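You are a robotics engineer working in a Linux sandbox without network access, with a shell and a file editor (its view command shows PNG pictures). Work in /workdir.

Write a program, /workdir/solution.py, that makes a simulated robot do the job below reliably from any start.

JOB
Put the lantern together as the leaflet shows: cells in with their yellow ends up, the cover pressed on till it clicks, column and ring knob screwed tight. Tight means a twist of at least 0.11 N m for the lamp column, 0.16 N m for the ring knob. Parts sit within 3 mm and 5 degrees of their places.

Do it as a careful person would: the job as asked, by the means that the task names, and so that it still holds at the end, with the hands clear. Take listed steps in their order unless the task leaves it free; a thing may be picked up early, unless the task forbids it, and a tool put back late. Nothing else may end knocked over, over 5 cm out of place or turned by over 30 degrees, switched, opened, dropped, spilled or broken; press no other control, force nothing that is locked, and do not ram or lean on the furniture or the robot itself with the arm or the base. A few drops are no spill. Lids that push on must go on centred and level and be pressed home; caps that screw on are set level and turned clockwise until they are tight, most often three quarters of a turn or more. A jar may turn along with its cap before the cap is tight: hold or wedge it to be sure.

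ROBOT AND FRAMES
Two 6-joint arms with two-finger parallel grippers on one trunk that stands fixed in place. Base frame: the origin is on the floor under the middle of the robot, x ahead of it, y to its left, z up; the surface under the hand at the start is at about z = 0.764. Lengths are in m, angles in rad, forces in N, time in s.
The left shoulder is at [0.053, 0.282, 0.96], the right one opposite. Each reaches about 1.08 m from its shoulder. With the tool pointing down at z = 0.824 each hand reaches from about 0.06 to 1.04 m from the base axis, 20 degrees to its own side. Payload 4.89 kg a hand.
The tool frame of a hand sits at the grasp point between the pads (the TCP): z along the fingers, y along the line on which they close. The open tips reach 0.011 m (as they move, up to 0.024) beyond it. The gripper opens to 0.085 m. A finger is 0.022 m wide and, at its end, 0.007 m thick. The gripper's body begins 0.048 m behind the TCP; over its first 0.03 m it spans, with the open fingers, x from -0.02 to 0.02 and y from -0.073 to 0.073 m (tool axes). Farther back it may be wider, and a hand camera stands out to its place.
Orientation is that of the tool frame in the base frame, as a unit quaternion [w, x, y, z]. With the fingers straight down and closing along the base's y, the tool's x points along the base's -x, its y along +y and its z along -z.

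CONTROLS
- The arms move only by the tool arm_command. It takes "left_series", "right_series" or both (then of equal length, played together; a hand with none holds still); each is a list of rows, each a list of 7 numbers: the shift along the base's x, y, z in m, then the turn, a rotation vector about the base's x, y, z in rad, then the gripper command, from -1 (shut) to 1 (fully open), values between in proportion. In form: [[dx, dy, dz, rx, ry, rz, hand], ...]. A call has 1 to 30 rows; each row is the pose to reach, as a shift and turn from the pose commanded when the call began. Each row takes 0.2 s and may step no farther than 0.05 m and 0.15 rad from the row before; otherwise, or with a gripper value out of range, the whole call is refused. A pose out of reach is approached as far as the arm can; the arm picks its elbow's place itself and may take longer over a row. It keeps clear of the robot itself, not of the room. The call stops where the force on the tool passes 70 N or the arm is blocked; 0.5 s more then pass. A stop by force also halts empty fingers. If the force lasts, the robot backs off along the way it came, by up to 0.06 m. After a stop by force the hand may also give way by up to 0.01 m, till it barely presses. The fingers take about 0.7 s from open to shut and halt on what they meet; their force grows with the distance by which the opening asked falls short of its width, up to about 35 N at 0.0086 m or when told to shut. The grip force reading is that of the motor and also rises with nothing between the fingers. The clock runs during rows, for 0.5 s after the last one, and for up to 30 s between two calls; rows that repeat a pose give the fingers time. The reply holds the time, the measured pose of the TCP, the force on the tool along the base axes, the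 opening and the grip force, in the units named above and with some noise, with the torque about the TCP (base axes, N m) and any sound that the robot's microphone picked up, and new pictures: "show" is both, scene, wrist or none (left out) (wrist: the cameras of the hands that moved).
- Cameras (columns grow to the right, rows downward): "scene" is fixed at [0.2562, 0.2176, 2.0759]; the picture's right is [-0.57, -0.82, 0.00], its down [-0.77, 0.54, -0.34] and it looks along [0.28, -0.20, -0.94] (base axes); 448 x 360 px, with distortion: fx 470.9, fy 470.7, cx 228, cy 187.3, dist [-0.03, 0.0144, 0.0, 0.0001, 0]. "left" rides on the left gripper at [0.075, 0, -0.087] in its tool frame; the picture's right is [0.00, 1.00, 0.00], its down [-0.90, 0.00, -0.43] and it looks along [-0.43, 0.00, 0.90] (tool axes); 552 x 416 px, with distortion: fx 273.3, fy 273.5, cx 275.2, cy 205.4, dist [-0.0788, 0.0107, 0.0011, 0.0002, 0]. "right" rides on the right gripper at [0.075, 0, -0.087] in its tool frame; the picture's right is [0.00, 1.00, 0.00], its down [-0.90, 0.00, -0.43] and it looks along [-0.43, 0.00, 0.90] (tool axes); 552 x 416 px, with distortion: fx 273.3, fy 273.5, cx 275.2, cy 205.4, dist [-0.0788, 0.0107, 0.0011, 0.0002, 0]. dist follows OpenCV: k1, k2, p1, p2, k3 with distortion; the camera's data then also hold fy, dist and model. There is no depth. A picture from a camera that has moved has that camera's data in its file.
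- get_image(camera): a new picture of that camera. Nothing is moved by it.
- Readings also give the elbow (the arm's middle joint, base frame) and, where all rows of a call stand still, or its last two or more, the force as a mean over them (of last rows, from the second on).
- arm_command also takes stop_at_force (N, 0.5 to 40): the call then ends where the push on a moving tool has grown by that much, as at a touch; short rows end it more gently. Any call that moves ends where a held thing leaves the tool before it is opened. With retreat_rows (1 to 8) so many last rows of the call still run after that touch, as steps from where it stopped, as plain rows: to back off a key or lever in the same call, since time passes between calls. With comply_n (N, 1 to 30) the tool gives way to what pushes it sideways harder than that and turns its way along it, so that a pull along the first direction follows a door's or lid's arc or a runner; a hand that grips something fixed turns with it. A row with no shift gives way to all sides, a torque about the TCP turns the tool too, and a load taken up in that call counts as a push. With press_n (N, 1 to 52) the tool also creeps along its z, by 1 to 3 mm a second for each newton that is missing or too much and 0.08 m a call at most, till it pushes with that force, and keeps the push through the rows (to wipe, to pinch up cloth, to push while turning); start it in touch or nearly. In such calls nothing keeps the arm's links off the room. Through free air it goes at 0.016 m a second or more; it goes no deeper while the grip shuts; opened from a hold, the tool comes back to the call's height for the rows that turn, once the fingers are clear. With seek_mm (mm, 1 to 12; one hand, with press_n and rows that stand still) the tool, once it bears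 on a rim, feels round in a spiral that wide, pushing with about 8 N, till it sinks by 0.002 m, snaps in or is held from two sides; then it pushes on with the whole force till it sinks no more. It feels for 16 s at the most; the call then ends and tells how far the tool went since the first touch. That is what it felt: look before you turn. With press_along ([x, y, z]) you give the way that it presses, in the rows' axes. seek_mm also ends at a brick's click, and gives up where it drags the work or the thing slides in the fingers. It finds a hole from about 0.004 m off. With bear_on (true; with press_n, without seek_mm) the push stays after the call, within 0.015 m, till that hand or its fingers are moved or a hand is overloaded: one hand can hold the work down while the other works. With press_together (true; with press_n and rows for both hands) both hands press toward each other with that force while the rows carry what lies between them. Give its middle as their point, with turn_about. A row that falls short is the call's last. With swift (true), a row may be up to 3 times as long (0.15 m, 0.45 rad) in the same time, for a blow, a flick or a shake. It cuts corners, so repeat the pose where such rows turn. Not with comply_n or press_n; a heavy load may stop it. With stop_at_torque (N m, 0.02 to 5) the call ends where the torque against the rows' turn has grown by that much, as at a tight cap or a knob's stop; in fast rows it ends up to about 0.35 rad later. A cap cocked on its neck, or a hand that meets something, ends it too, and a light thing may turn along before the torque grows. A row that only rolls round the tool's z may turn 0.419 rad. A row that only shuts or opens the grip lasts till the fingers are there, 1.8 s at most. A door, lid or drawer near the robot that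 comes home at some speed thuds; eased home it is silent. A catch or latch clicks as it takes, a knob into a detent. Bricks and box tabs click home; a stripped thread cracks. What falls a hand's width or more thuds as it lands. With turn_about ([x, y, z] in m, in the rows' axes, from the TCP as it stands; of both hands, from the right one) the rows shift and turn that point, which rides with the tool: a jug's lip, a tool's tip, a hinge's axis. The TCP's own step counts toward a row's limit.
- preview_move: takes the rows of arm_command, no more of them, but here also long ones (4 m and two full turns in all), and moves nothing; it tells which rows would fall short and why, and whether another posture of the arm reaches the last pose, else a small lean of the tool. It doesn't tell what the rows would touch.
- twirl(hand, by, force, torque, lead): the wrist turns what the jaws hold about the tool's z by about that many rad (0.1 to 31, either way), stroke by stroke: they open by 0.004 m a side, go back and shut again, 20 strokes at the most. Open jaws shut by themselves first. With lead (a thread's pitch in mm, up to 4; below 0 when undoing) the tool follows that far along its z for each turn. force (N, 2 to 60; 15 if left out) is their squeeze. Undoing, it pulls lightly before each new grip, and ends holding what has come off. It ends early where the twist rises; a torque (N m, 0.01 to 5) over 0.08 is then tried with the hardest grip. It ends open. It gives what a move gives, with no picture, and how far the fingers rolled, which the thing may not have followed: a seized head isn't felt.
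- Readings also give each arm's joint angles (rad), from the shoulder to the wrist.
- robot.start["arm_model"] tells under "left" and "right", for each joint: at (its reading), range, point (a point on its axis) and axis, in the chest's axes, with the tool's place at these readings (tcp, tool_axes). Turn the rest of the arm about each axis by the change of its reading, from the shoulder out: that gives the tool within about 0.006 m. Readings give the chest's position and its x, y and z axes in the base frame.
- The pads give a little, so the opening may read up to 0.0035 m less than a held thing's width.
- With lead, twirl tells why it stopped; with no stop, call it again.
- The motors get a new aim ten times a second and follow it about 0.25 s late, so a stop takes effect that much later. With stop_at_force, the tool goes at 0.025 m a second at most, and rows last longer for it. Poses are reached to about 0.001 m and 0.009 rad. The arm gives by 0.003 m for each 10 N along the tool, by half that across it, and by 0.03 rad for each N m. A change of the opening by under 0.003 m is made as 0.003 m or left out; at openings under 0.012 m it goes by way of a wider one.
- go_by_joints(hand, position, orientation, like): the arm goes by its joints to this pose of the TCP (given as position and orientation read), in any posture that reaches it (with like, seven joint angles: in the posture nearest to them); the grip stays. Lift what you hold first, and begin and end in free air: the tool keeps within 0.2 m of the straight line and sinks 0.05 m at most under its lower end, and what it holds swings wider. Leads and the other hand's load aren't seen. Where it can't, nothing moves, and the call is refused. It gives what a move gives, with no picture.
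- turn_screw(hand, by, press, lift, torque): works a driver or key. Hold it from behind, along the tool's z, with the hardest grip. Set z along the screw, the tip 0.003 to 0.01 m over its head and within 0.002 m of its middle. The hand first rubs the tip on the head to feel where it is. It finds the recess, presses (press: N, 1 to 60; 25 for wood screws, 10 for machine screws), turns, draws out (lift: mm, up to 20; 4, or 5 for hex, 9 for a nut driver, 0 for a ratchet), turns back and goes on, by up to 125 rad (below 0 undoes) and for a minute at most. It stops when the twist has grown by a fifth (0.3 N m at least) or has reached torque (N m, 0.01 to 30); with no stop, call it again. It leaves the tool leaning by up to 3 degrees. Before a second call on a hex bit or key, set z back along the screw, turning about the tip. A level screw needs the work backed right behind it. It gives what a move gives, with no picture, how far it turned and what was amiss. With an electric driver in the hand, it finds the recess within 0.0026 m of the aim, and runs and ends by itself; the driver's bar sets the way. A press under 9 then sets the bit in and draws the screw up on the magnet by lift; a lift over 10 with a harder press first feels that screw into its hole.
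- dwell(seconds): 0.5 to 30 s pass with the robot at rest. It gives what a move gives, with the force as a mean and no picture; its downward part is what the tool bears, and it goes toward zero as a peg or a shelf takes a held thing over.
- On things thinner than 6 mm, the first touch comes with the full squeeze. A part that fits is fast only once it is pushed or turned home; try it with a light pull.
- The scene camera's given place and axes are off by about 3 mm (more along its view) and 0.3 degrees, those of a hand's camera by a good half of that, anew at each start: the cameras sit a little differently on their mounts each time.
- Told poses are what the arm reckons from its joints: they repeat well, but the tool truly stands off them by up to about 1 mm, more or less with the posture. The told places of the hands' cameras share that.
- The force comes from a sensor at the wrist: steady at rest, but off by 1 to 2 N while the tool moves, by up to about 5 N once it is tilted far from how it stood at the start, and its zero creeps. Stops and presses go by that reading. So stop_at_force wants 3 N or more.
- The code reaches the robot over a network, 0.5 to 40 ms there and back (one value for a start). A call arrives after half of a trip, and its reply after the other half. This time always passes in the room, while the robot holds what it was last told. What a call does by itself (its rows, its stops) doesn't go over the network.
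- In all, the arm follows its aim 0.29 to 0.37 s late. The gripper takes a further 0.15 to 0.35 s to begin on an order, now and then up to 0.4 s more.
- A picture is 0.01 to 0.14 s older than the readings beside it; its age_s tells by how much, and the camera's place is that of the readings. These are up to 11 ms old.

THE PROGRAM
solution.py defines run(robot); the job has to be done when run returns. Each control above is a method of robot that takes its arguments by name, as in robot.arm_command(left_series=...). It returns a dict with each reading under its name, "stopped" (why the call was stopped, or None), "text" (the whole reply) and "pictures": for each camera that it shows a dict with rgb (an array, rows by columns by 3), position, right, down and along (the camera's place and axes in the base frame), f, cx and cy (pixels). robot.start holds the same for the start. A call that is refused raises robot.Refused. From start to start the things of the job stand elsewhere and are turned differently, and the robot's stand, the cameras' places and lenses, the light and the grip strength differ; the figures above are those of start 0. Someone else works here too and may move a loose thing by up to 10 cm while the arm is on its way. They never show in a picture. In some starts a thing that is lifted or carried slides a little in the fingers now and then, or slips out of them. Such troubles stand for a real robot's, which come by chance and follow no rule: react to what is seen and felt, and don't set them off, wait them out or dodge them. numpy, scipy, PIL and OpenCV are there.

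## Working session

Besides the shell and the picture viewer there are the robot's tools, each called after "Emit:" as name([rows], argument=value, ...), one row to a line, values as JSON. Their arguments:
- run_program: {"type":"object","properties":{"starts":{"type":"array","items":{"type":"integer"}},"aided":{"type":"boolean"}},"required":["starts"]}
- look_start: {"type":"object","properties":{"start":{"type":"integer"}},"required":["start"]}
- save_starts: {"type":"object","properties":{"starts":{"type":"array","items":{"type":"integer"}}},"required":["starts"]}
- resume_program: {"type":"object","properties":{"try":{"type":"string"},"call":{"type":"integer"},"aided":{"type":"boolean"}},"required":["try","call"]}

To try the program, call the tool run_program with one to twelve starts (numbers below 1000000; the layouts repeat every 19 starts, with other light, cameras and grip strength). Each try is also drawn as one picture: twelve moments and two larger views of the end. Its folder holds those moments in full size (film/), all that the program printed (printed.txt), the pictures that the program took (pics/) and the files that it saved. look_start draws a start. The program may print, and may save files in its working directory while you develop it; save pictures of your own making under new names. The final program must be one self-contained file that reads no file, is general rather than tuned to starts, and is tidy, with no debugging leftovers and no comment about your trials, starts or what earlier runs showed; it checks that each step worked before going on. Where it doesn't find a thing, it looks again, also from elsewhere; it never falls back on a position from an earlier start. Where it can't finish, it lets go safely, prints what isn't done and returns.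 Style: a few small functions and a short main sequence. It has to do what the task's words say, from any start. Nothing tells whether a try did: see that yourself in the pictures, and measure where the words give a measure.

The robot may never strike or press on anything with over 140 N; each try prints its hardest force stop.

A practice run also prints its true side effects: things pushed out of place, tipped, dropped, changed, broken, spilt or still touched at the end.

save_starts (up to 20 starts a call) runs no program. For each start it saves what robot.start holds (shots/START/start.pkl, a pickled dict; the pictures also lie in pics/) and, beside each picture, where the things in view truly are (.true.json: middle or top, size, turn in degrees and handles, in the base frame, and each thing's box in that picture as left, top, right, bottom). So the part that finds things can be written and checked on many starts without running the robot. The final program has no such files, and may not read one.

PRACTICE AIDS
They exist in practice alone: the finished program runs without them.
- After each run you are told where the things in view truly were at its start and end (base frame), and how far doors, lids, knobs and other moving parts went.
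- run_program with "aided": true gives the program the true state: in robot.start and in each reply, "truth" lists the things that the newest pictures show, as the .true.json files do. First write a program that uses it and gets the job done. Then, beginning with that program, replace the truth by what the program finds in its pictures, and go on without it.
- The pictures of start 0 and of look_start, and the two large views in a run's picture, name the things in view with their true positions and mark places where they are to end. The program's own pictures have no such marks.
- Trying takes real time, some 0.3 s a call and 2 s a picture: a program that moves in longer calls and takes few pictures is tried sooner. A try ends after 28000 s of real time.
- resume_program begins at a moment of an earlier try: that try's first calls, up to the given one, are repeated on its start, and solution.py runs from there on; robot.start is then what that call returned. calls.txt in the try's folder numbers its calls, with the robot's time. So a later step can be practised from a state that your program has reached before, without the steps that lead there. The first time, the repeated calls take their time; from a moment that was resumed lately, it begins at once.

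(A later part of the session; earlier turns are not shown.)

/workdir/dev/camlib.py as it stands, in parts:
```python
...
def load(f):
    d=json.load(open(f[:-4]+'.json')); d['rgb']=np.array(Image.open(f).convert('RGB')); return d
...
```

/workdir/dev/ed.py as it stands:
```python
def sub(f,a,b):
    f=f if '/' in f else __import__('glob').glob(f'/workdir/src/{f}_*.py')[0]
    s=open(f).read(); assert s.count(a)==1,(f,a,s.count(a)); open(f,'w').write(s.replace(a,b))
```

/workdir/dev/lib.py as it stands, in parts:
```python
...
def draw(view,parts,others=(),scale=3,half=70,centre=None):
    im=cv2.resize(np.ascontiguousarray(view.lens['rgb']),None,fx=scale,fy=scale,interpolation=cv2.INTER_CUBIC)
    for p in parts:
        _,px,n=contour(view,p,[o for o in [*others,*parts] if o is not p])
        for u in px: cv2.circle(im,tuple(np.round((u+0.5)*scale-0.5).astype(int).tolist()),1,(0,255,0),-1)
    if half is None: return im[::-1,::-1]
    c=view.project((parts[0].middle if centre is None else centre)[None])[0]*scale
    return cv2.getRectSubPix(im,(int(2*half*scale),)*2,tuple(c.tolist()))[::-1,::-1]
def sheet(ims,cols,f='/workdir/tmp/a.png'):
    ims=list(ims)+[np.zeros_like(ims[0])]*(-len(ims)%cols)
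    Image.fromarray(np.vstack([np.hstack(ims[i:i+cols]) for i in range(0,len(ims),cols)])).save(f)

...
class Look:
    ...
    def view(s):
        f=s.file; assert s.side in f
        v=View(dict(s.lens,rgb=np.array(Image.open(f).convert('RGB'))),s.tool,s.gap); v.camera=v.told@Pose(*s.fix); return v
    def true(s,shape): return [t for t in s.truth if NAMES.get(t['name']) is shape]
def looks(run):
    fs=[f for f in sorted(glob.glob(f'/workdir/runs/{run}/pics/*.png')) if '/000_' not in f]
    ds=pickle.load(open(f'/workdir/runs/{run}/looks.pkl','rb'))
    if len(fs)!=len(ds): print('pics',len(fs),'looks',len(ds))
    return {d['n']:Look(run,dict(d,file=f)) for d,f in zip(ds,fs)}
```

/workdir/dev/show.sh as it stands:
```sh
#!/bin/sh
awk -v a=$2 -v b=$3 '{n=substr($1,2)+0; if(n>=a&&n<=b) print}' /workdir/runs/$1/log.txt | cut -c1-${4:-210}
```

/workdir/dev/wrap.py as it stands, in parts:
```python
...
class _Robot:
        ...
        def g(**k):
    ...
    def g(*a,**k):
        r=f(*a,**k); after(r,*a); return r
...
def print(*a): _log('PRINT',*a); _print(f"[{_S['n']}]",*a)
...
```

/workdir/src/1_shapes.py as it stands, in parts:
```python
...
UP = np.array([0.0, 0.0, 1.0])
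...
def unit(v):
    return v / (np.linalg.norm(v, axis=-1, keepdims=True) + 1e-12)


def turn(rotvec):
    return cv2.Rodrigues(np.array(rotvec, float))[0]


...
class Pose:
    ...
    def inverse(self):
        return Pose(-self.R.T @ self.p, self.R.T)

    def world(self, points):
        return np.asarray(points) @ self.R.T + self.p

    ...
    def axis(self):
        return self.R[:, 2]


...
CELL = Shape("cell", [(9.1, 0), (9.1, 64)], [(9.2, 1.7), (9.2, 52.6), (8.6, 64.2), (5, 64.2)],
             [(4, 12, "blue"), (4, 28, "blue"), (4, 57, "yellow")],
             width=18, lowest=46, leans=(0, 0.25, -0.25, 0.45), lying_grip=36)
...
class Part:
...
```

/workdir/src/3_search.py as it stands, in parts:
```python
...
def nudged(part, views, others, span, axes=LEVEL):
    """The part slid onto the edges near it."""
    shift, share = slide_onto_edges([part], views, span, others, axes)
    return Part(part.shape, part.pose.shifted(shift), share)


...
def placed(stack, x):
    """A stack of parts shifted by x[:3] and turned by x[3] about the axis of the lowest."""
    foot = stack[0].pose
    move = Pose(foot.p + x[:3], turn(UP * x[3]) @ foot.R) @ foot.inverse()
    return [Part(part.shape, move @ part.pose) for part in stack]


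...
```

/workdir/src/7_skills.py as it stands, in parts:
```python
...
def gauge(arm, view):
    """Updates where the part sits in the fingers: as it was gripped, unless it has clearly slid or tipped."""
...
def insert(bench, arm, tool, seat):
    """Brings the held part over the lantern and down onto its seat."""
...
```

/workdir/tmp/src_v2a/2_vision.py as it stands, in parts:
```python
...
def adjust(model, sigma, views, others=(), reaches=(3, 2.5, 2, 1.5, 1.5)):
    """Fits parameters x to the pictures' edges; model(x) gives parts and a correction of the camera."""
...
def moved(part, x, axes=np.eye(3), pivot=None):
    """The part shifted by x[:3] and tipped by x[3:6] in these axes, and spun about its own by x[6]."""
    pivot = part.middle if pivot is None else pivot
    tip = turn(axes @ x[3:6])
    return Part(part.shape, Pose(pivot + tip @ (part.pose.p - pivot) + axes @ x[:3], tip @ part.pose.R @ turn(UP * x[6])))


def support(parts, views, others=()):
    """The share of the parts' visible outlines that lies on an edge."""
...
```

Emit:
run_program(starts=[5,7,9,11,12,14], aided=true)

```text
start 5: the program ran to its end; ended at 448 s after 260 calls; force stops 0; side effects: none; picture: runs/018_start5/film.png
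truly, at the start (base frame, m): rechargeable cell middle [0.72, 0.368, 0.804], turned -77.0 degrees; rechargeable cell middle [0.558, 0.054, 0.804], turned 32.0 degrees; rechargeable cell middle [0.52, 0.02, 0.804], turned -162.0 degrees; reflector cone middle [0.521, -0.046, 0.781], turned -12.0 degrees; lantern globe middle [0.68, -0.134, 0.819], turned 76.0 degrees; lantern hood middle [0.498, -0.195, 0.785], turned -91.0 degrees; battery cover middle [0.739, 0.215, 0.802], turned 142.0 degrees; lamp column middle [0.713, -0.07, 0.829], turned -90.0 degrees; ring knob middle [0.795, 0.085, 0.786], turned 178.0 degrees; lantern base middle [0.633, 0.07, 0.796], turned -90.0 degrees; lantern parts board middle [0.643, 0.07, 0.776], turned -90.0 degrees; rubber mallet middle [0.66, -0.4, 0.793], turned 6.0 degrees
truly, at the end (base frame, m): reflector cone middle [0.521, -0.046, 0.781], turned -12.0 degrees; lantern globe middle [0.68, -0.134, 0.819], turned 76.0 degrees; lantern hood middle [0.498, -0.195, 0.785], turned -91.0 degrees; battery cover middle [0.634, 0.069, 0.843], turned 138.0 degrees; lamp column middle [0.713, -0.07, 0.829], turned -90.0 degrees; ring knob middle [0.792, 0.086, 0.786], turned 178.0 degrees; right tool box catch middle [0.638, -0.577, 0.896], turned to 0.0 degrees (shut 0.0, open 100.0); yellow t-shirt middle [0.362, -0.7, 0.786], its own corners (two of the hem, then the upper outer ends) [[0.311, -0.723, 0.767], [0.366, -0.694, 0.766], [0.394, -0.762, 0.765], [0.318, -0.585, 0.765]], the middle of its top edge [0.407, -0.665, 0.766], 22% lying open; tool box lid middle [0.75, -0.687, 0.93], turned to -0.0 degrees (shut 0.0, open 105.0)
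truly, parts that move: tool box lid turns from 0 (shut) to 105 (open) degrees: -0 at the start, -0 to -0 on the way, -0 at the end; left tool box catch turns from 0 (shut) to 100 (open) degrees: 0 at the start, 0 to 0 on the way, 0 at the end; right tool box catch turns from 0 (shut) to 100 (open) degrees: 0 at the start, 0 to 0 on the way, 0 at the end; spray bottle trigger turns from 0 (shut) to 20 (open) degrees: -0 at the start, -0 to -0 on the way, -0 at the end
[115] Trouble with the cover: the cover is not seen on the lantern.
[151] Trouble with the cover: the board with the base is not to be seen.
[187] Trouble with the cover: the board with the base is not to be seen.
[223] Trouble with the cover: the board with the base is not to be seen.
[259] Trouble with the cover: the board with the base is not to be seen.
[260] Not on the lantern: cover, column, cone, globe, hood, knob.
calls 260 clock 448 real 336 cpu 95

start 7: the program ran to its end; ended at 726 s after 385 calls; force stops 0; side effects: none; picture: runs/018_start7/film.png
truly, at the start (base frame, m): rechargeable cell middle [0.796, 0.364, 0.773], turned 0.0 degrees; rechargeable cell middle [0.681, 0.163, 0.804], turned 51.0 degrees; rechargeable cell middle [0.647, 0.201, 0.804], turned 20.0 degrees; reflector cone middle [0.691, -0.099, 0.781], turned -70.0 degrees; lantern globe middle [0.849, -0.198, 0.819], turned -56.0 degrees; lantern hood middle [0.701, -0.203, 0.785], turned -36.0 degrees; battery cover middle [0.894, 0.269, 0.802], turned -46.0 degrees; lamp column middle [0.863, -0.12, 0.829], turned -90.0 degrees; ring knob middle [0.851, 0.161, 0.786], turned 30.0 degrees; lantern base middle [0.783, 0.02, 0.796], turned -90.0 degrees; lantern parts board middle [0.793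, 0.02, 0.776], turned -90.0 degrees
truly, at the end (base frame, m): reflector cone middle [0.783, 0.021, 0.87], turned -85.0 degrees; lantern globe middle [0.849, -0.197, 0.819], turned -55.0 degrees; lantern hood middle [0.701, -0.203, 0.785], turned -36.0 degrees; battery cover middle [0.783, 0.021, 0.843], turned -68.0 degrees; lamp column middle [0.783, 0.021, 0.918], turned -120.0 degrees; ring knob middle [0.853, 0.163, 0.786], turned 30.0 degrees; yellow t-shirt middle [0.512, -0.75, 0.786], its own corners (two of the hem, then the upper outer ends) [[0.461, -0.773, 0.767], [0.516, -0.744, 0.766], [0.544, -0.812, 0.765], [0.468, -0.635, 0.765]], the middle of its top edge [0.557, -0.715, 0.766], 22% lying open
truly, parts that move: right tool box catch turns from 0 (shut) to 100 (open) degrees: 0 at the start, 0 to 0 on the way, 0 at the end; tool box lid turns from 0 (shut) to 105 (open) degrees: -0 at the start, -0 to -0 on the way, -0 at the end; left tool box catch turns from 0 (shut) to 100 (open) degrees: 0 at the start, 0 to 0 on the way, 0 at the end
[120] Trouble with the cover: the cover slipped out of the fingers.
[239] Trouble with the globe: the lantern is no longer where it was.
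[276] Trouble with the globe: the board with the base is not to be seen.
[312] Trouble with the globe: the board with the base is not to be seen.
[348] Trouble with the globe: the board with the base is not to be seen.
[384] Trouble with the globe: the board with the base is not to be seen.
[385] Not on the lantern: globe, hood, knob.
calls 385 clock 726 real 500 cpu 88

start 9: the program ran to its end; ended at 411 s after 263 calls; force stops 0; side effects: none; picture: runs/018_start9/film.png
truly, at the start (base frame, m): rechargeable cell middle [0.723, 0.369, 0.804], turned -45.0 degrees; rechargeable cell middle [0.763, 0.195, 0.804], turned 24.0 degrees; rechargeable cell middle [0.634, 0.229, 0.804], turned 143.0 degrees; reflector cone middle [0.665, -0.019, 0.781], turned -50.0 degrees; lantern globe middle [0.922, -0.179, 0.819], turned 69.0 degrees; lantern hood middle [0.774, -0.106, 0.785], turned -29.0 degrees; battery cover middle [0.829, 0.308, 0.802], turned 14.0 degrees; lamp column middle [0.863, -0.07, 0.829], turned -90.0 degrees; ring knob middle [0.91, -0.009, 0.786], turned 134.0 degrees; yellow t-shirt middle [0.512, -0.7, 0.786], its own corners (two of the hem, then the upper outer ends) [[0.461, -0.723, 0.767], [0.516, -0.694, 0.766], [0.544, -0.762, 0.765], [0.468, -0.585, 0.765]], the middle of its top edge [0.557, -0.665, 0.766], 22% lying open; right tool box catch middle [0.788, -0.577, 0.896], turned to 0.0 degrees (shut 0.0, open 100.0); lantern base middle [0.783, 0.07, 0.796], turned -90.0 degrees
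truly, at the end (base frame, m): reflector cone middle [0.665, -0.019, 0.781], turned -50.0 degrees; lantern globe middle [0.922, -0.179, 0.819], turned 69.0 degrees; lantern hood middle [0.774, -0.106, 0.785], turned -29.0 degrees; battery cover middle [0.783, 0.07, 0.843], turned -2.0 degrees; lamp column middle [0.863, -0.07, 0.829], turned -90.0 degrees; ring knob middle [0.908, -0.008, 0.786], turned 134.0 degrees; yellow t-shirt middle [0.512, -0.7, 0.786], its own corners (two of the hem, then the upper outer ends) [[0.461, -0.723, 0.767], [0.516, -0.694, 0.766], [0.544, -0.762, 0.765], [0.468, -0.585, 0.765]], the middle of its top edge [0.557, -0.665, 0.766], 22% lying open; right tool box catch middle [0.788, -0.577, 0.896], turned to 0.0 degrees (shut 0.0, open 100.0)
truly, parts that move: right tool box catch turns from 0 (shut) to 100 (open) degrees: 0 at the start, 0 to 0 on the way, 0 at the end; spray bottle trigger turns from 0 (shut) to 20 (open) degrees: -0 at the start, -0 to -0 on the way, -0 at the end; left tool box catch turns from 0 (shut) to 100 (open) degrees: 0 at the start, 0 to 0 on the way, 0 at the end; tool box lid turns from 0 (shut) to 105 (open) degrees: -0 at the start, -0 to -0 on the way, -0 at the end
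[116] Trouble with the cover: the cover is not seen on the lantern.
[153] Trouble with the cover: the board with the base is not to be seen.
[189] Trouble with the cover: the board with the base is not to be seen.
[226] Trouble with the cover: the board with the base is not to be seen.
[262] Trouble with the cover: the board with the base is not to be seen.
[263] Not on the lantern: cover, column, cone, globe, hood, knob.
calls 263 clock 411 real 276 cpu 49

start 11: the program ran to its end; ended at 431 s after 267 calls; force stops 0; side effects: none; picture: runs/018_start11/film.png
truly, at the start (base frame, m): rechargeable cell middle [0.56, 0.326, 0.804], turned 56.0 degrees; rechargeable cell middle [0.594, 0.052, 0.804], turned -40.0 degrees; rechargeable cell middle [0.49, 0.162, 0.773], turned -88.0 degrees; reflector cone middle [0.561, -0.079, 0.781], turned 24.0 degrees; lantern globe middle [0.645, -0.045, 0.819], turned -153.0 degrees; lantern hood middle [0.589, -0.234, 0.784], turned 49.0 degrees; battery cover middle [0.704, 0.192, 0.802], turned -75.0 degrees; lamp column middle [0.763, -0.07, 0.829], turned -90.0 degrees; ring knob middle [0.813, -0.053, 0.786], turned -168.0 degrees; lantern base middle [0.683, 0.07, 0.796], turned -90.0 degrees; lantern parts board middle [0.693, 0.07, 0.776], turned -90.0 degrees; rubber mallet middle [0.71, -0.4, 0.793], turned 6.0 degrees; blue cloth middle [0.85, 0.545, 0.776], its own corners [[0.805, 0.593, 0.767], [0.801, 0.584, 0.773], [0.785, 0.574, 0.773], [0.803, 0.592, 0.785]], 29% lying open
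truly, at the end (base frame, m): rechargeable cell middle [0.524, 0.086, 0.81], turned 18.0 degrees; rechargeable cell middle [0.519, 0.127, 0.81], turned -19.0 degrees; rechargeable cell middle [0.557, 0.11, 0.81], turned -19.0 degrees; reflector cone middle [0.561, -0.079, 0.781], turned 24.0 degrees; lantern globe middle [0.645, -0.045, 0.819], turned -153.0 degrees; lantern hood middle [0.589, -0.234, 0.784], turned 49.0 degrees; battery cover middle [0.704, 0.192, 0.802], turned -75.0 degrees; lamp column middle [0.763, -0.07, 0.829], turned -90.0 degrees; ring knob middle [0.81, -0.053, 0.786], turned -167.0 degrees; right tool box catch middle [0.688, -0.577, 0.896], turned to 0.0 degrees (shut 0.0, open 100.0); yellow t-shirt middle [0.412, -0.7, 0.786], its own corners (two of the hem, then the upper outer ends) [[0.361, -0.723, 0.767], [0.416, -0.694, 0.766], [0.444, -0.762, 0.765], [0.368, -0.585, 0.765]], the middle of its top edge [0.457, -0.665, 0.766], 22% lying open
truly, parts that move: right tool box catch turns from 0 (shut) to 100 (open) degrees: 0 at the start, 0 to 0 on the way, 0 at the end; left tool box catch turns from 0 (shut) to 100 (open) degrees: 0 at the start, 0 to 0 on the way, 0 at the end; tool box lid turns from 0 (shut) to 105 (open) degrees: -0 at the start, -0 to -0 on the way, -0 at the end
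[120] Trouble with the cell: the lantern is no longer where it was.
[157] Trouble with the cell: the board with the base is not to be seen.
[193] Trouble with the cell: the board with the base is not to be seen.
[229] Trouble with the cell: the board with the base is not to be seen.
[266] Trouble with the cell: the board with the base is not to be seen.
[267] Not on the lantern: cell, cover, column, cone, globe, hood, knob.
calls 267 clock 431 real 303 cpu 46

start 12: the program ran to its end; ended at 688 s after 368 calls; force stops 0; side effects: none; picture: runs/018_start12/film.png
truly, at the start (base frame, m): rechargeable cell middle [0.559, 0.457, 0.773], turned -1.0 degrees; rechargeable cell middle [0.578, 0.284, 0.804], turned -64.0 degrees; rechargeable cell middle [0.488, 0.321, 0.773], turned -87.0 degrees; reflector cone middle [0.631, 0.012, 0.781], turned -23.0 degrees; lantern globe middle [0.753, -0.149, 0.819], turned 39.0 degrees; lantern hood middle [0.571, -0.158, 0.785], turned 177.0 degrees; battery cover middle [0.799, 0.365, 0.802], turned 66.0 degrees; lamp column middle [0.763, -0.02, 0.829], turned -90.0 degrees; ring knob middle [0.835, 0.214, 0.786], turned -85.0 degrees; lantern base middle [0.683, 0.12, 0.796], turned -90.0 degrees; lantern parts board middle [0.693, 0.12, 0.776], turned -90.0 degrees; rubber mallet middle [0.71, -0.35, 0.793], turned 6.0 degrees
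truly, at the end (base frame, m): reflector cone middle [0.685, 0.12, 0.87], turned -5.0 degrees; lantern globe middle [0.685, 0.121, 0.897], turned 58.0 degrees; lantern hood middle [0.571, -0.158, 0.785], turned 177.0 degrees; battery cover middle [0.685, 0.12, 0.843], turned 51.0 degrees; lamp column middle [0.685, 0.12, 0.918], turned -75.0 degrees; ring knob middle [0.835, 0.217, 0.786], turned -85.0 degrees; right tool box catch middle [0.688, -0.527, 0.896], turned to 0.0 degrees (shut 0.0, open 100.0); yellow t-shirt middle [0.412, -0.65, 0.786], its own corners (two of the hem, then the upper outer ends) [[0.361, -0.673, 0.767], [0.416, -0.644, 0.766], [0.444, -0.712, 0.765], [0.368, -0.535, 0.765]], the middle of its top edge [0.457, -0.615, 0.766], 22% lying open
truly, parts that move: right tool box catch turns from 0 (shut) to 100 (open) degrees: 0 at the start, 0 to 0 on the way, 0 at the end; tool box lid turns from 0 (shut) to 105 (open) degrees: -0 at the start, -0 to -0 on the way, -0 at the end; left tool box catch turns from 0 (shut) to 100 (open) degrees: 0 at the start, 0 to 0 on the way, 0 at the end
[223] Trouble with the globe: the lantern is no longer where it was.
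[259] Trouble with the globe: the board with the base is not to be seen.
[295] Trouble with the globe: the board with the base is not to be seen.
[331] Trouble with the globe: the board with the base is not to be seen.
[367] Trouble with the globe: the board with the base is not to be seen.
[368] Not on the lantern: globe, hood, knob.
calls 368 clock 688 real 452 cpu 70

start 14: the program ran to its end; ended at 430 s after 279 calls; force stops 0; side effects: none; picture: runs/018_start14/film.png
truly, at the start (base frame, m): rechargeable cell middle [0.666, 0.41, 0.773], turned 1.0 degrees; rechargeable cell middle [0.666, 0.135, 0.804], turned -30.0 degrees; rechargeable cell middle [0.759, 0.151, 0.804], turned 68.0 degrees; reflector cone middle [0.632, -0.06, 0.781], turned -32.0 degrees; lantern globe middle [0.756, -0.08, 0.819], turned 76.0 degrees; lantern hood middle [0.738, -0.239, 0.784], turned -122.0 degrees; battery cover middle [0.797, 0.313, 0.802], turned 150.0 degrees; lamp column middle [0.863, -0.07, 0.829], turned -90.0 degrees; ring knob middle [0.928, -0.113, 0.786], turned 58.0 degrees; blue cloth middle [0.95, 0.545, 0.776], its own corners [[0.905, 0.594, 0.767], [0.9, 0.584, 0.773], [0.885, 0.574, 0.773], [0.902, 0.592, 0.785]], 29% lying open; lantern base middle [0.783, 0.07, 0.796], turned -90.0 degrees
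truly, at the end (base frame, m): reflector cone middle [0.632, -0.06, 0.781], turned -32.0 degrees; lantern globe middle [0.756, -0.08, 0.819], turned 76.0 degrees; lantern hood middle [0.738, -0.239, 0.784], turned -122.0 degrees; battery cover middle [0.782, 0.071, 0.843], turned 127.0 degrees; lamp column middle [0.863, -0.07, 0.829], turned -90.0 degrees; ring knob middle [0.926, -0.115, 0.786], turned 58.0 degrees; yellow t-shirt middle [0.512, -0.7, 0.786], its own corners (two of the hem, then the upper outer ends) [[0.461, -0.723, 0.767], [0.516, -0.694, 0.766], [0.544, -0.762, 0.765], [0.468, -0.585, 0.765]], the middle of its top edge [0.557, -0.665, 0.766], 22% lying open; right tool box catch middle [0.788, -0.577, 0.896], turned to 0.0 degrees (shut 0.0, open 100.0)
truly, parts that move: right tool box catch turns from 0 (shut) to 100 (open) degrees: 0 at the start, 0 to 0 on the way, 0 at the end; tool box lid turns from 0 (shut) to 105 (open) degrees: -0 at the start, -0 to -0 on the way, -0 at the end; left tool box catch turns from 0 (shut) to 100 (open) degrees: 0 at the start, 0 to 0 on the way, 0 at the end
[134] Trouble with the cover: the cover is not seen on the lantern.
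[170] Trouble with the cover: the board with the base is not to be seen.
[206] Trouble with the cover: the board with the base is not to be seen.
[242] Trouble with the cover: the board with the base is not to be seen.
[278] Trouble with the cover: the board with the base is not to be seen.
[279] Not on the lantern: cover, column, cone, globe, hood, knob.
calls 279 clock 430 real 306 cpu 52
```

```bash
cd /workdir; dev/show.sh 018_start5 100 152 230; echo; dev/show.sh 018_start7 228 276 200; echo; dev/show.sh 018_start11 88 158 220
```

```text
[103 152s]   gauge 0.47 [0.2, -1.1, 60.3] ax [-0.002, 0.005, -1.0] err [-0.1, -1.1, 0.2] tilt 0.4/1
[103 152s]   lantern 0.55 last 0.49 [633.1, 68.0, 772.5] err [0.1, -1.0, 0.5] tilt 0.0/0
[107 155s]   gauge 0.48 [-0.1, -0.9, 60.1] ax [-0.003, 0.003, -1.0] err [-0.1, -1.3, 1.0] tilt 0.3/0
[107 155s]   lantern 0.58 last 0.48 [633.1, 68.3, 772.5] err [0.1, -0.7, 0.5] tilt 0.0/0
[107 155s]   goal [633.0, 69.0, 872.6]
[109 159s]     arm_command l {'stop_at_force': 5} p [633.2, 69.2, 874.0] F [0.4, 0.6, 1.9] gap 0.0489 STOP []
[110 161s]     arm_command l {'press_n': 25, 'press_along': [0, 0, -1]} p [633.2, 68.5, 872.6] F [-4.6, 3.0, 24.9] gap 0.0489  ['heard: snap']
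[115 166s]   lantern 0.45 last 0.51 [634.4, 69.3, 772.5] err [0.4, 0.3, 0.5] tilt 0.0/0
[115 166s] PRINT Trouble with the cover: the cover is not seen on the lantern.
[133 188s]   lantern 0.25 last 0.00 [634.3, 68.6, 772.5] err [0.3, -0.4, 0.5] tilt 0.0/0
[133 188s]   lantern 0.21 last 0.00 [633.9, 68.0, 772.5] err [-0.1, -1.0, 0.5] tilt 0.0/0
[133 188s]   refit hood 0.58 moved [-0.1, 0.2, 0.2] err [-0.3, 1.2, 0.1] tilt 0.0/0
[133 188s]   refit cover 0.55 moved [-0.4, -1.6, -1.1] err [0.0, -1.3, -1.1] tilt 0.6/0
[133 188s]   refit column 0.56 moved [0.3, 0.6, 0.1] err [0.2, 0.6, 0.1] tilt 0.1/0
[133 188s]   refit knob 0.58 moved [-2.5, -0.1, -0.2] err [0.5, -2.9, -0.9] tilt 90.0/90
[133 188s]   refit cone 0.49 moved [0.3, 0.4, 0.2] err [0.8, 1.3, 0.2] tilt 0.0/0
[133 188s]   refit globe 0.54 moved [0.3, -0.1, -0.1] err [0.1, 0.4, 0.4] tilt 0.2/0
[151 230s]   lantern 0.17 last 0.00 [634.2, 69.1, 772.5] err [0.2, 0.1, 0.5] tilt 0.0/0
[151 230s]   lantern 0.15 last 0.00 [632.9, 77.1, 772.5] err [-1.1, 8.1, 0.5] tilt 0.0/0
[151 230s] PRINT Trouble with the cover: the board with the base is not to be seen.

[232 448s]   gauge 0.53 [21.4, 0.7, 86.6] ax [-0.24, -0.003, -0.971] err [-0.6, -0.3, 0.0] tilt 0.4/0
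[232 448s]   lantern 0.19 last 0.54 [783.5, 20.1, 771.8] err [0.6, -0.6, -0.2] tilt 0.0/0
[235 452s]   gauge 0.57 [21.6, 0.0, 86.4] ax [-0.244, 0.002, -0.97] err [-0.0, 0.0, -0.1] tilt 0.4/0
[237 455s]     arm_command r {'stop_at_force': 4} p [848.6, -197.8, 861.6] F [-0.2, 0.5, 1.2] gap 0.0557 STOP []
[239 457s] PRINT Trouble with the globe: the lantern is no longer where it was.
[258 485s]   lantern 0.21 last 0.00 [784.0, 21.2, 771.9] err [1.2, 0.6, -0.1] tilt 0.0/0
[258 485s]   lantern -0.00 last 0.00 [780.0, 22.0, 771.8] err [651124.6, 654574.8, 75123.4] tilt 0.0/0
[276 520s]   lantern 0.18 last 0.00 [783.9, 21.1, 771.9] err [1.1, 0.4, -0.1] tilt 0.0/0
[276 520s]   lantern -0.00 last 0.00 [780.0, 22.0, 771.8] err [651124.6, 654574.8, 75123.4] tilt 0.0/0
[276 520s] PRINT Trouble with the globe: the board with the base is not to be seen.

[88 148s]   gauge 0.40 [24.4, 0.1, 50.8] ax [-0.705, -0.002, -0.71] err [-0.5, -0.3, -1.0] tilt 0.8/1
[90 151s]     arm_command l {'stop_at_force': 4} p [544.1, 118.9, 824.5] F [0.6, 0.0, 1.4] gap 0.018 STOP []
[92 153s] plan cell ('left', 0.69, 'direct', 'hand', [0.0, 0.0, 70.6])
[96 158s]   refit cell 0.66 moved [0.7, 0.4, 0.0] err [-0.0, 0.1, 0.0] tilt 0.1/0
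[98 160s]   refit cell 0.66 moved [-0.2, 0.4, -0.0] err [-0.2, 0.5, -0.0] tilt 0.1/0
[99 161s]     arm_command l {'stop_at_force': 6} p [560.8, 110.8, 842.1] F [-0.2, -0.2, 0.8] gap 0.038  []
[105 167s]   gauge 0.49 [-6.9, 1.0, 73.1] ax [0.084, -0.004, -0.996] err [3.6, 0.5, -3.8] tilt 4.9/1
[105 167s]   lantern 0.66 last 0.54 [683.6, 70.6, 771.9] err [0.6, 0.6, -0.1] tilt 0.0/0
[105 167s]   goal [706.7, 69.9, 851.3]
[107 170s]     arm_command l {'stop_at_force': 5} p [706.8, 69.8, 889.8] F [0.3, 0.1, 1.1] gap 0.0185 STOP []
[108 181s]     arm_command l {'press_n': 8, 'press_along': [0, 0, -1], 'seek_mm': 3} p [704.1, 72.3, 878.7] F [-0.6, 0.8, 1.2] gap 0.0185 STOP ['the left tool went since the first touch: [-0.0028, 0.0025, -0.0108]', 'sto
[109 182s]     arm_command l {'stop_at_force': 5} p [704.0, 72.4, 878.2] F [-0.2, 0.2, -0.1] gap 0.0185 STOP []
[112 184s]   gauge 0.52 [1.4, 1.2, 71.7] ax [-0.065, -0.005, -0.998] err [1.5, 0.3, -2.7] tilt 8.6/10
[112 184s]   lantern 0.13 last 0.59 [683.5, 69.0, 771.9] err [10.5, -3.0, -44.1] tilt 0.0/3
[116 188s]   gauge 0.46 [0.1, 1.4, 72.4] ax [-0.046, -0.008, -0.999] err [2.9, 0.4, -2.3] tilt 1.2/1
[118 191s]     arm_command l {'stop_at_force': 4} p [557.0, 110.7, 847.9] F [0.0, 0.4, 1.6] gap 0.0185 STOP []
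[120 194s] PRINT Trouble with the cell: the lantern is no longer where it was.
[139 219s]   lantern 0.07 last 0.00 [684.0, 71.2, 771.9] err [150.0, -36.8, -0.1] tilt 0.0/0
[139 219s]   lantern 0.15 last 0.00 [704.8, 192.1, 771.9] err [170.8, 84.1, -0.1] tilt 0.0/0
[157 248s]   lantern 0.08 last 0.00 [683.9, 71.1, 771.9] err [149.9, -36.9, -0.1] tilt 0.0/0
[157 248s]   lantern 0.20 last 0.00 [568.0, 89.1, 771.9] err [34.0, -18.9, -0.1] tilt 0.0/0
[157 248s] PRINT Trouble with the cell: the board with the base is not to be seen.
```

```bash
cd /workdir; export OMP_NUM_THREADS=1; python - <<'E'
import sys; sys.path.insert(0,'dev')
from lib import *
class A: pass
ims=[]
L=looks('018_start7'); l=L[232]; a=A(); a.held=l.held[0]; g=gauge(a,l.view)
ims.append(draw(l.view,l.lantern,[g],scale=2,half=130,centre=l.lantern[4].middle)); print([(p.shape.name,np.round(p.pose.p,4),np.round(p.pose.axis,3), round(support([p],[l.view],[g]+[q for q in l.lantern if q is not p]),2)) for p in l.lantern])
L=looks('018_start11')
for n in (105,112):
    l=L[n]; a=A(); a.held=l.held[0]; p0=Part(CELL,l.tool@l.held[0].pose); g=gauge(a,l.view); print(n,[(np.round(t['centre'],4),t['tilt'],t['yaw']) for t in l.true(CELL)],p0.middle,g.middle)
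    ims.append(draw(l.view,[g],scale=2,half=130))
sheet(ims,3)
E
dev/show.sh 018_start7 150 232 150 | grep -v refit
```

```text
[('base', array([0.7831, 0.0206, 0.7718]), array([0.001, 0.001, 1.   ]), np.float64(0.41)), ('cell', array([0.8068, 0.0202, 0.7779]), array([0.001, 0.001, 1.   ]), 0.0), ('cell', array([0.7716, 0.042 , 0.7779]), array([0.001, 0.001, 1.   ]), 0.0), ('cell', array([ 7.709e-01, -3.000e-04,  7.778e-01]), array([0.001, 0.001, 1.   ]), 0.0), ('cover', array([0.7831, 0.0207, 0.8118]), array([0.001, 0.001, 1.   ]), np.float64(0.23)), ('column', array([0.7832, 0.0207, 0.8608]), array([0.001, 0.001, 1.   ]), np.float64(0.27)), ('cone', array([0.7832, 0.0207, 0.8608]), array([0., 0., 1.]), np.float64(0.25))]
105 [(array([0.671, 0.049, 0.81 ]), 0, 12.0), (array([0.672, 0.09 , 0.81 ]), 0, -26.0), (array([0.708, 0.07 , 0.884]), 1, -19.0)] [0.70727648 0.07068998 0.88281368] [0.71156477 0.07048241 0.88016347]
112 [(array([0.662, 0.049, 0.853]), 3, 15.0), (array([0.66 , 0.091, 0.855]), 3, -22.0), (array([0.702, 0.071, 0.886]), 10, -20.0)] [0.70679122 0.07025419 0.88154728] [0.70354198 0.07126267 0.88331778]
[152 248s]   gauge 0.51 [-0.3, 0.0, 60.7] ax [0.0, 0.001, -1.0] err [1.1, -0.4, 0.0] tilt 0.1/0
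[152 248s]   lantern 0.63 last 0.51 [783.5, 20.3, 771.8] err [1.5, 0.3, -0.2] tilt 0.0/0
[156 252s]   gauge 0.50 [-0.6, 0.2, 60.7] ax [0.001, -0.001, -1.0] err [0.6, 0.4, -0.1] tilt 0.5/0
[156 252s]   lantern 0.63 last 0.51 [783.3, 20.2, 771.8] err [1.3, 0.2, -0.2] tilt 0.0/0
[156 252s]   goal [782.8, 20.3, 872.5]
[158 256s]     arm_command l {'stop_at_force': 5} p [783.1, 20.3, 873.9] F [-0.6, 0.7, 0.4] gap 0.0483 STOP []
[159 258s]     arm_command l {'press_n': 25, 'press_along': [0, 0, -1]} p [783.5, 20.3, 872.8] F [-4.2, 3.3, 23.5] gap 0.0483  ['heard: snap']
[165 264s]   lantern 0.52 last 0.51 [783.9, 21.3, 771.8] err [1.9, 0.3, -0.2] tilt 0.0/0
[165 264s] plan column ('right', 0.52, 'direct', 'hand', [0.0, 0.0, 82.3])
[172 277s]     arm_command r {'stop_at_force': 6} p [862.4, -120.6, 854.8] F [0.5, 0.2, -0.4] gap 0.0449  []
[177 283s]   gauge 0.69 [-0.6, 0.1, 83.1] ax [-0.01, 0.003, -1.0] err [0.3, 0.5, -0.1] tilt 0.7/0
[177 283s]   lantern 0.49 last 0.71 [781.8, 21.4, 771.8] err [-1.2, 0.4, -0.2] tilt 0.0/0
[177 283s]   goal [780.6, 20.7, 944.0]
[179 286s]     arm_command r {'stop_at_force': 5} p [781.4, 20.6, 948.3] F [1.4, 0.3, 0.6] gap 0.0239 STOP []
[183 294s]     arm_command l {'stop_at_force': 4} p [772.2, 27.7, 866.7] F [2.8, -1.8, 0.3] gap 0.0644 STOP []
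[184 296s]     arm_command l {'press_n': 15, 'press_along': [0, 0, -1], 'bear_on': True} p [771.9, 27.8, 866.2] F [1.5, -1.5, 17.3] gap 0.0644  []
[187 349s]     twirl r {'hand': 'right', 'by': 12, 'force': 15, 'torque': 0.2, 'lead': 1.25} p [782.5, 21.4, 946.2] F [0.7, 0.3, -0.5] gap 0.0357  ['f
[188 386s]     twirl r {'hand': 'right', 'by': 12, 'force': 15, 'torque': 0.2, 'lead': 1.25} p [782.3, 20.7, 946.1] F [0.4, 0.3, 0.2] gap 0.0357 STOP 
[203 404s]   lantern 0.47 last 0.16 [782.1, 20.3, 771.8] err [-0.9, -0.7, -0.2] tilt 0.0/0
[203 404s] plan cone ('right', 2.33, 'direct', 'hand', [9.9, 0.0, 25.7])
[211 417s]     arm_command r {'stop_at_force': 6} p [681.4, -101.6, 797.6] F [-1.8, 0.3, -0.4] gap 0.0644  []
[217 425s]   gauge 0.70 [9.4, 0.2, 25.2] ax [-0.654, -0.002, -0.757] err [-0.8, -0.2, 0.6] tilt 0.7/0
[217 425s]   lantern 0.60 last 0.72 [782.0, 20.8, 771.9] err [-1.0, -0.2, -0.1] tilt 0.0/0
[217 425s]   goal [772.7, 20.7, 886.1]
[219 432s]     arm_command r {'stop_at_force': 5} p [772.9, 20.5, 886.7] F [-1.6, 1.1, 1.2] gap 0.0439 STOP []
[222 435s]   lantern 0.47 last 0.33 [783.1, 20.6, 771.8] err [0.1, -0.4, -0.2] tilt 0.0/0
[222 435s] plan globe ('right', 1.1, 'direct', 'hand', [21.9, -0.0, 86.4])
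[227 442s]     arm_command r {'stop_at_force': 6} p [848.5, -198.3, 861.2] F [-0.3, 0.4, 0.1] gap 0.0759  []
[232 448s]   gauge 0.53 [21.4, 0.7, 86.6] ax [-0.24, -0.003, -0.971] err [-0.6, -0.3, 0.0] tilt 0.4/0
[232 448s]   lantern 0.19 last 0.54 [783.5, 20.1, 771.8] err [0.6, -0.6, -0.2] tilt 0.0/0
```

View /workdir/tmp/a.png

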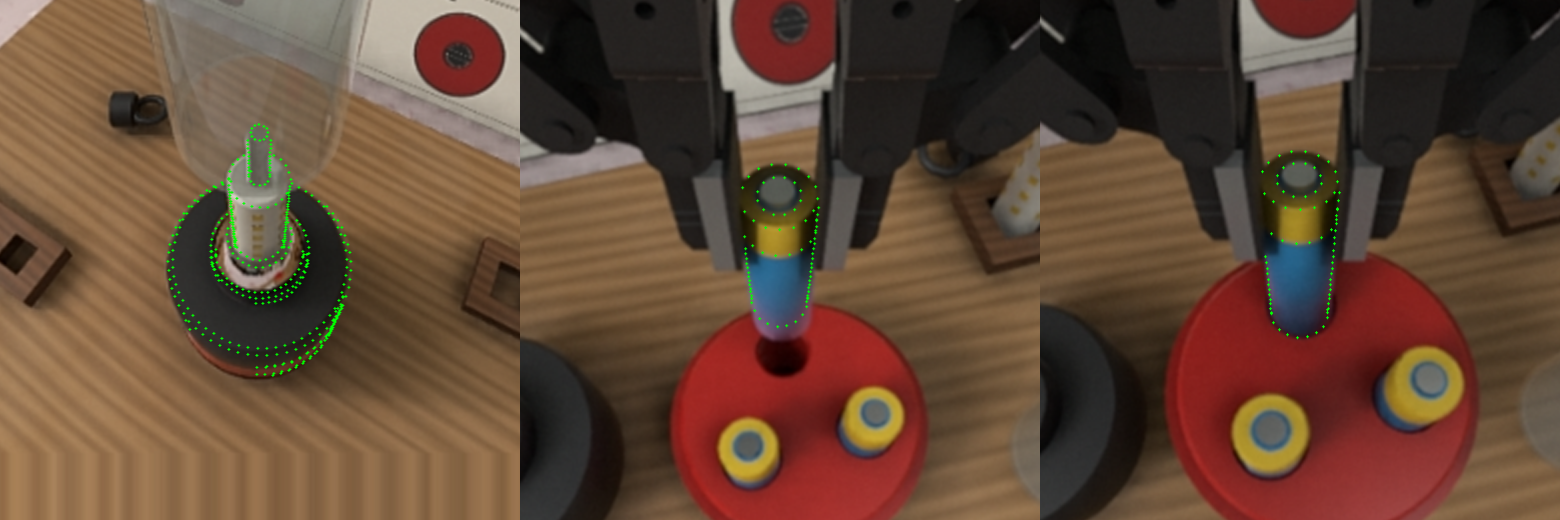

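```bash
cd /workdir; export OMP_NUM_THREADS=1; python - <<'E'
import sys; sys.path.insert(0,'dev')
from ed import sub
sub('3','''    foot = stack[0].pose
    move = Pose(foot.p + x[:3], turn(UP * x[3]) @ foot.R) @ foot.inverse()
    return [Part(part.shape, move @ part.pose) for part in stack]
''','''    return [moved(part, np.r_[x[:3], 0, 0, x[3], 0], pivot=stack[0].pose.p) for part in stack]
''')
E
cat > dev/gauge_margin.py <<'E'
import sys; sys.path.insert(0,'/workdir/dev')
from survey_test import *
import inspect
from collections import defaultdict
def hyps(held,view):
    tool = view.tool
    part, pads = Part(held.shape, tool @ held.pose), tool.world([0, 0, 0.012])
    ray = unit(part.middle - view.camera.p)
    axes = np.c_[np.cross(tool.R[:, 1], ray), tool.R[:, 1], ray]
    def fit(guess, leeway):
        sigma = np.r_[0.001 * leeway, 0.0004, 0.0008 * leeway, 0.008, 0.015 * leeway, 0.008, 0.2]
        x = adjust(lambda x: ([moved(guess, x, axes, pads)], None), sigma, [view], reaches=(4, 3, 2, 1.5, 1.5))
        found = moved(guess, x, axes, pads); found.score = support([found], [view]); return found
    guesses = [nudged(moved(part, np.array([0, 0, depth, 0, tip, 0, 0]), axes, pads), [view], (), 0.008, axes.T[:1])
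               for depth in np.linspace(-0.0075, 0.0075, 7) for tip in np.linspace(-0.12, 0.12, 7)]
    guesses.sort(key=lambda guess: -guess.score)
    return part,[fit(part,1)]+[fit(g,5) for g in guesses[:8]]
def one(run):
    L=looks(run); ls=list(L.values()); rng=np.random.default_rng(0); out=[]
    for k,l in enumerate(ls):
        if not l.held or ls[k-1].held or not l.true(l.held[0].shape): continue
        h=l.held[0]; S=h.shape; p=Part(S,l.tool@h.pose)
        t=min(l.true(S),key=lambda t:np.linalg.norm(t['centre']-p.middle)); kind=S.name+('/' if abs(h.pose.axis[2])<.85 else '')
        P=lambda f:(f.score,f.pose.p,f.pose.axis,f.middle)
        p,fs=hyps(h,l.view); out.append((kind,'true',run,l.n,P(p),[P(f) for f in fs],t['centre'],t['tilt'],l.R))
        if np.linalg.norm(t['centre']-p.middle)<.0022:
          ref=Part(S,l.tool.inverse()@fs[0].pose)
          for j in range(4):
            an=rng.uniform(0,7); d=rng.uniform(.002,.007); tip=rng.uniform(-.1,.1)*(j%2)
            q,gs=hyps(moved(ref,np.array([d*np.cos(an),0,d*np.sin(an),0,tip,0,0]),pivot=np.array([0,0,.01])),l.view)
            out.append((kind,'slid',run,l.n,P(q),[P(f) for f in gs],P(fs[0])))
        del l.view
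    return out
if __name__=='__main__':
    from multiprocessing import Pool
    cv2.setNumThreads(1)
    with Pool(2) as p: R=sum(p.map(one,[r for r in sorted(os.listdir('/workdir/runs')) if any(r.startswith(a) for a in sys.argv[1:])]),[])
    pickle.dump(R,open('/workdir/tmp/margins.pkl','wb'))
E
time python dev/gauge_margin.py 016 017 018; python - <<'E'
import pickle, numpy as np
R=pickle.load(open('/workdir/tmp/margins.pkl','rb')); n=np.linalg.norm
for r in R:
    if r[1]!='true': continue
    kind,_,run,k,p,fs,c,tilt,Rt=r
    b=max(fs[1:],key=lambda f:f[0]); T=lambda f:np.degrees(np.arccos(min(1,abs(f[2][2]))))
    if n(c-p[3])>.0025 or abs(T(p)-tilt)>2 or (b[0]>fs[0][0]+.02 and n(b[1]-fs[0][1])>.002):
        print(f"{kind:7}{run[2:]:11}{k:4} true slide (tool)",np.round((c-p[3])@Rt*1000,1),f"tilt {T(p):.0f}/{tilt} nominal {fs[0][0]:.2f} err {n(fs[0][3]-c)*1000:.1f} best {b[0]:.2f} err {n(b[3]-c)*1000:.1f} tilt {T(b):.1f} foot moved {n(b[1]-p[1])*1000:.1f}")
print(sum(r[1]=='true' for r in R))
E
```

```text
knob/  6_start13   242 true slide (tool) [-0.3 -0.2  0.1] tilt 0/4 nominal 0.37 err 0.9 best 0.44 err 1.4 tilt 3.5 foot moved 0.6
knob/  7_start1    313 true slide (tool) [ 0.9 -0.   1.2] tilt 0/5 nominal 0.29 err 0.7 best 0.38 err 3.8 tilt 3.4 foot moved 3.4
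knob   7_start1    331 true slide (tool) [-1.1 -0.  -3. ] tilt 0/0 nominal 0.20 err 3.2 best 0.27 err 1.9 tilt 5.6 foot moved 3.0
knob   7_start10   310 true slide (tool) [-0.4 -0.6 -4.7] tilt 0/1 nominal 0.42 err 4.0 best 0.56 err 3.2 tilt 6.2 foot moved 2.1
knob/  7_start3    257 true slide (tool) [ 2.3  0.1 -0.4] tilt 0/3 nominal 0.51 err 2.4 best 0.53 err 1.9 tilt 2.1 foot moved 2.5
cell   7_start5     86 true slide (tool) [ 4.   0.5 -7.8] tilt 0/1 nominal 0.30 err 8.7 best 0.66 err 1.0 tilt 0.9 foot moved 8.9
cone/  7_start5    165 true slide (tool) [-1.8 -1.   2.7] tilt 0/6 nominal 0.29 err 3.3 best 0.54 err 0.7 tilt 6.5 foot moved 3.9
knob/  7_start6    228 true slide (tool) [-0.8  1.1 -1. ] tilt 0/4 nominal 0.26 err 1.3 best 0.32 err 2.9 tilt 1.8 foot moved 3.1
cell   7_start7    123 true slide (tool) [ 2.6  0.2 -0.6] tilt 0/0 nominal 0.73 err 2.1 best 0.73 err 1.9 tilt 0.1 foot moved 0.9
knob/  7_start8    246 true slide (tool) [-1.4  1.   1. ] tilt 0/9 nominal 0.38 err 2.2 best 0.47 err 3.0 tilt 4.7 foot moved 3.0
cell   7_start9     86 true slide (tool) [ 3.4  0.2 -5.7] tilt 0/1 nominal 0.40 err 6.5 best 0.68 err 0.7 tilt 1.0 foot moved 5.8
cell   8_start11    69 true slide (tool) [-0.4 -0.   1.4] tilt 0/1 nominal 0.50 err 1.7 best 0.60 err 2.2 tilt 1.2 foot moved 3.5
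cell/  8_start11    88 true slide (tool) [-1.9  0.6 -1.9] tilt 0/1 nominal 0.40 err 1.2 best 0.42 err 1.2 tilt 0.8 foot moved 1.7
cell   8_start11   105 true slide (tool) [-0.9 -0.5 -1.2] tilt 0/1 nominal 0.44 err 1.6 best 0.54 err 5.3 tilt 4.9 foot moved 7.4
cell/  8_start14    87 true slide (tool) [-2.5 -0.8 -0.5] tilt 1/1 nominal 0.58 err 1.8 best 0.61 err 1.5 tilt 0.3 foot moved 1.1
cell   8_start14   104 true slide (tool) [-1.3 -0.6 -0.4] tilt 0/1 nominal 0.50 err 0.9 best 0.57 err 4.5 tilt 0.7 foot moved 4.4
131
real	0m53.771s
user	1m40.345s
sys	0m1.618s
```

```bash
cd /workdir; export OMP_NUM_THREADS=1; cat dev/slides.py; python dev/slides.py $(ls runs | grep '^01[678]') | cut -c1-200 | tail -30
```

```text
import sys; sys.path.insert(0,'/workdir/dev')
from lib import *
for run in sys.argv[1:]:
    out=[]
    for n,l in looks(run).items():
        if l.held:
            p=Part(l.held[0].shape,l.tool@l.held[0].pose); c=l.true(p.shape)
            if not c: continue
            t=min(c,key=lambda t:np.linalg.norm(t['centre']-p.middle))
            d=(t['centre']-p.middle)@l.tool.R*1000; tilt=np.degrees(np.arccos(min(1,abs(p.pose.axis[2]))))
            if np.linalg.norm(d)>2.2 or abs(tilt-t['tilt'])>2: out.append(f"{n} {p.shape.name} {np.round(d,1).tolist()} {tilt:.0f}/{t['tilt']}")
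    print(run,' | '.join(out))
016_start0 
016_start13 242 knob [-0.3, -0.2, 0.1] 0/4
017_start1 313 knob [0.9, -0.0, 1.2] 0/5 | 331 knob [-1.1, -0.0, -3.0] 0/0
017_start10 310 knob [-0.4, -0.6, -4.7] 0/1
017_start3 257 knob [2.3, 0.1, -0.4] 0/3
017_start5 86 cell [4.0, 0.5, -7.8] 0/1 | 165 cone [-1.8, -1.0, 2.7] 0/6
017_start6 228 knob [-0.8, 1.1, -1.0] 0/4
017_start7 123 cell [2.6, 0.2, -0.6] 0/0 | 210 cone [-4.6, -0.1, 5.9] 0/18 | 219 cone [-4.4, 0.4, 5.1] 0/15 | 230 cone [-4.7, -0.3, 4.6] 0/10
017_start8 246 knob [-1.4, 1.0, 1.0] 0/9
017_start9 86 cell [3.4, 0.2, -5.7] 0/1
018_start11 88 cell [-1.9, 0.6, -1.9] 0/1 | 112 cell [5.2, -0.5, -4.0] 0/10 | 116 cell [1.8, -1.1, -1.8] 0/1
018_start12 
018_start14 87 cell [-2.5, -0.8, -0.5] 1/1
018_start5 
018_start7 
018_start9 
```

```bash
cd /workdir; dev/show.sh 017_start1 316 334 190; echo; dev/show.sh 017_start10 296 313 190; echo; dev/show.sh 017_start5 72 90 190;  echo; dev/show.sh 017_start7 192 214 190
```

```text
[317 592s] plan knob ('left', 0.63, 'direct', 'hand', [0.0, 0.0, 28.1])
[322 602s]   refit knob 0.41 moved [-2.1, -0.9, 0.0] err [-0.9, 0.6, -0.2] tilt 0.0/0
[324 603s]   refit knob 0.31 moved [-0.7, 0.4, -0.0] err [-1.6, 1.0, -0.2] tilt 0.0/0
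[325 606s]     arm_command l {'stop_at_force': 6} p [691.0, -70.2, 799.9] F [-0.1, -0.7, 0.7] gap 0.0479  []
[331 614s]   gauge 0.24 [-1.1, -0.3, 27.0] ax [0.01, 0.002, -1.0] err [-0.2, -0.1, -2.0] tilt 0.5/0
[331 614s]   lantern True 0.49 last 0.59 [784.3, 23.8, 772.7] err [0.3, 0.8, 0.7] tilt 0.4/0
[331 614s]   goal [783.6, 24.2, 991.7]
[333 616s]     arm_command l {'stop_at_force': 5} p [783.7, 23.6, 993.3] F [-1.2, -0.7, 1.3] gap 0.0275 STOP []

[297 544s] plan knob ('right', 0.65, 'direct', 'hand', [0.0, 0.0, 28.1])
[301 551s]   refit knob 0.59 moved [-1.5, -0.2, 0.0] err [-1.0, 1.0, -0.2] tilt 0.1/0
[303 552s]   refit knob 0.52 moved [-0.3, 0.4, -0.0] err [-1.3, 1.3, -0.3] tilt 0.0/0
[304 554s]     arm_command r {'stop_at_force': 6} p [674.5, -88.0, 800.1] F [-0.4, -0.1, -0.1] gap 0.0476  []
[310 562s]   gauge 0.45 [-0.8, -0.2, 27.1] ax [0.009, 0.001, -1.0] err [0.1, 0.5, -3.8] tilt 0.6/1
[310 562s]   lantern True 0.53 last 0.65 [785.6, -29.6, 772.0] err [-0.4, 1.4, 0.0] tilt 0.1/0
[310 562s]   goal [785.1, -29.5, 991.2]
[312 565s]     arm_command r {'stop_at_force': 5} p [785.1, -30.1, 991.9] F [0.0, 0.0, -0.3] gap 0.0276 STOP []

[73 120s]   lantern True 0.64 last 0.55 [633.2, 69.0, 772.6] err [0.2, -1.0, 0.6] tilt 0.0/0
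[73 120s] plan cell ('left', 0.78, 'direct', 'hand', [0.0, 0.0, 70.6])
[77 125s]   refit cell 0.42 moved [2.5, -0.8, 0.0] err [3.2, -1.0, -8.0] tilt 0.0/0
[79 126s]   refit cell 0.32 moved [1.6, -0.6, -0.0] err [4.8, -1.6, -8.0] tilt 0.0/0
[80 128s]     arm_command l {'stop_at_force': 6} p [724.4, 366.6, 834.9] F [0.4, -0.2, 0.7] gap 0.0381  []
[86 136s]   gauge 0.46 [3.8, -0.2, 66.1] ax [-0.024, 0.0, -1.0] err [1.1, 0.3, -3.3] tilt 1.7/1
[86 136s]   lantern True 0.61 last 0.42 [633.2, 69.0, 772.6] err [0.2, -1.0, 0.6] tilt 0.0/0
[86 136s]   goal [622.9, 49.7, 844.9]
[88 141s]     arm_command l {'stop_at_force': 5} p [623.1, 49.3, 845.0] F [-0.1, 0.8, 2.2] gap 0.0181 STOP []

[192 394s]   refit cone 0.52 moved [1.2, -0.4, 0.0] err [0.3, -0.1, 0.0] tilt 0.0/0
[194 395s]   refit cone 0.43 moved [0.1, 0.1, 0.2] err [0.4, -0.1, 0.2] tilt 0.0/0
[195 397s]     arm_command r {'stop_at_force': 6} p [682.9, -101.9, 797.9] F [-1.7, 0.7, 0.0] gap 0.0644  []
[201 405s]   gauge 0.33 [13.1, 0.1, 21.1] ax [-0.639, -0.001, -0.769] err [-7.2, -0.5, 1.5] tilt 0.4/1
[201 405s]   lantern True 0.62 last 0.61 [783.0, 19.7, 772.1] err [-0.0, -0.3, 0.1] tilt 0.0/0
[201 405s]   goal [779.6, 19.6, 885.7]
[203 409s]     arm_command r {'stop_at_force': 5} p [779.8, 19.7, 966.3] F [-1.2, 0.2, -0.2] gap 0.0437 STOP []
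[204 427s]     arm_command r {'press_n': 8, 'press_along': [0, 0, -1], 'seek_mm': 3} p [777.1, 19.2, 962.6] F [-1.0, 2.1, 7.4] gap 0.0437  ['the right tool went since the first touch: [-0.00
[207 430s]     arm_command r {'stop_at_force': 5} p [776.9, 19.3, 961.6] F [-2.4, 1.1, -0.2] gap 0.0437 STOP []
[210 432s]   gauge 0.29 [13.6, 0.2, 21.0] ax [-0.646, -0.002, -0.763] err [-7.6, 0.2, 1.4] tilt 0.3/18
[210 432s]   lantern True 0.61 last 0.63 [784.0, 19.8, 772.1] err [0.0, -0.2, 0.1] tilt 0.0/0
[210 432s]   goal [780.8, 19.7, 885.9]
[212 436s]     arm_command r {'stop_at_force': 5} p [780.3, 19.3, 962.6] F [-2.5, 1.4, 0.9] gap 0.0437 STOP []
[213 453s]     arm_command r {'press_n': 8, 'press_along': [0, 0, -1], 'seek_mm': 3} p [780.7, 21.0, 957.9] F [-3.6, 1.6, 7.4] gap 0.0437  ['the right tool went since the first touch: [0.000
```

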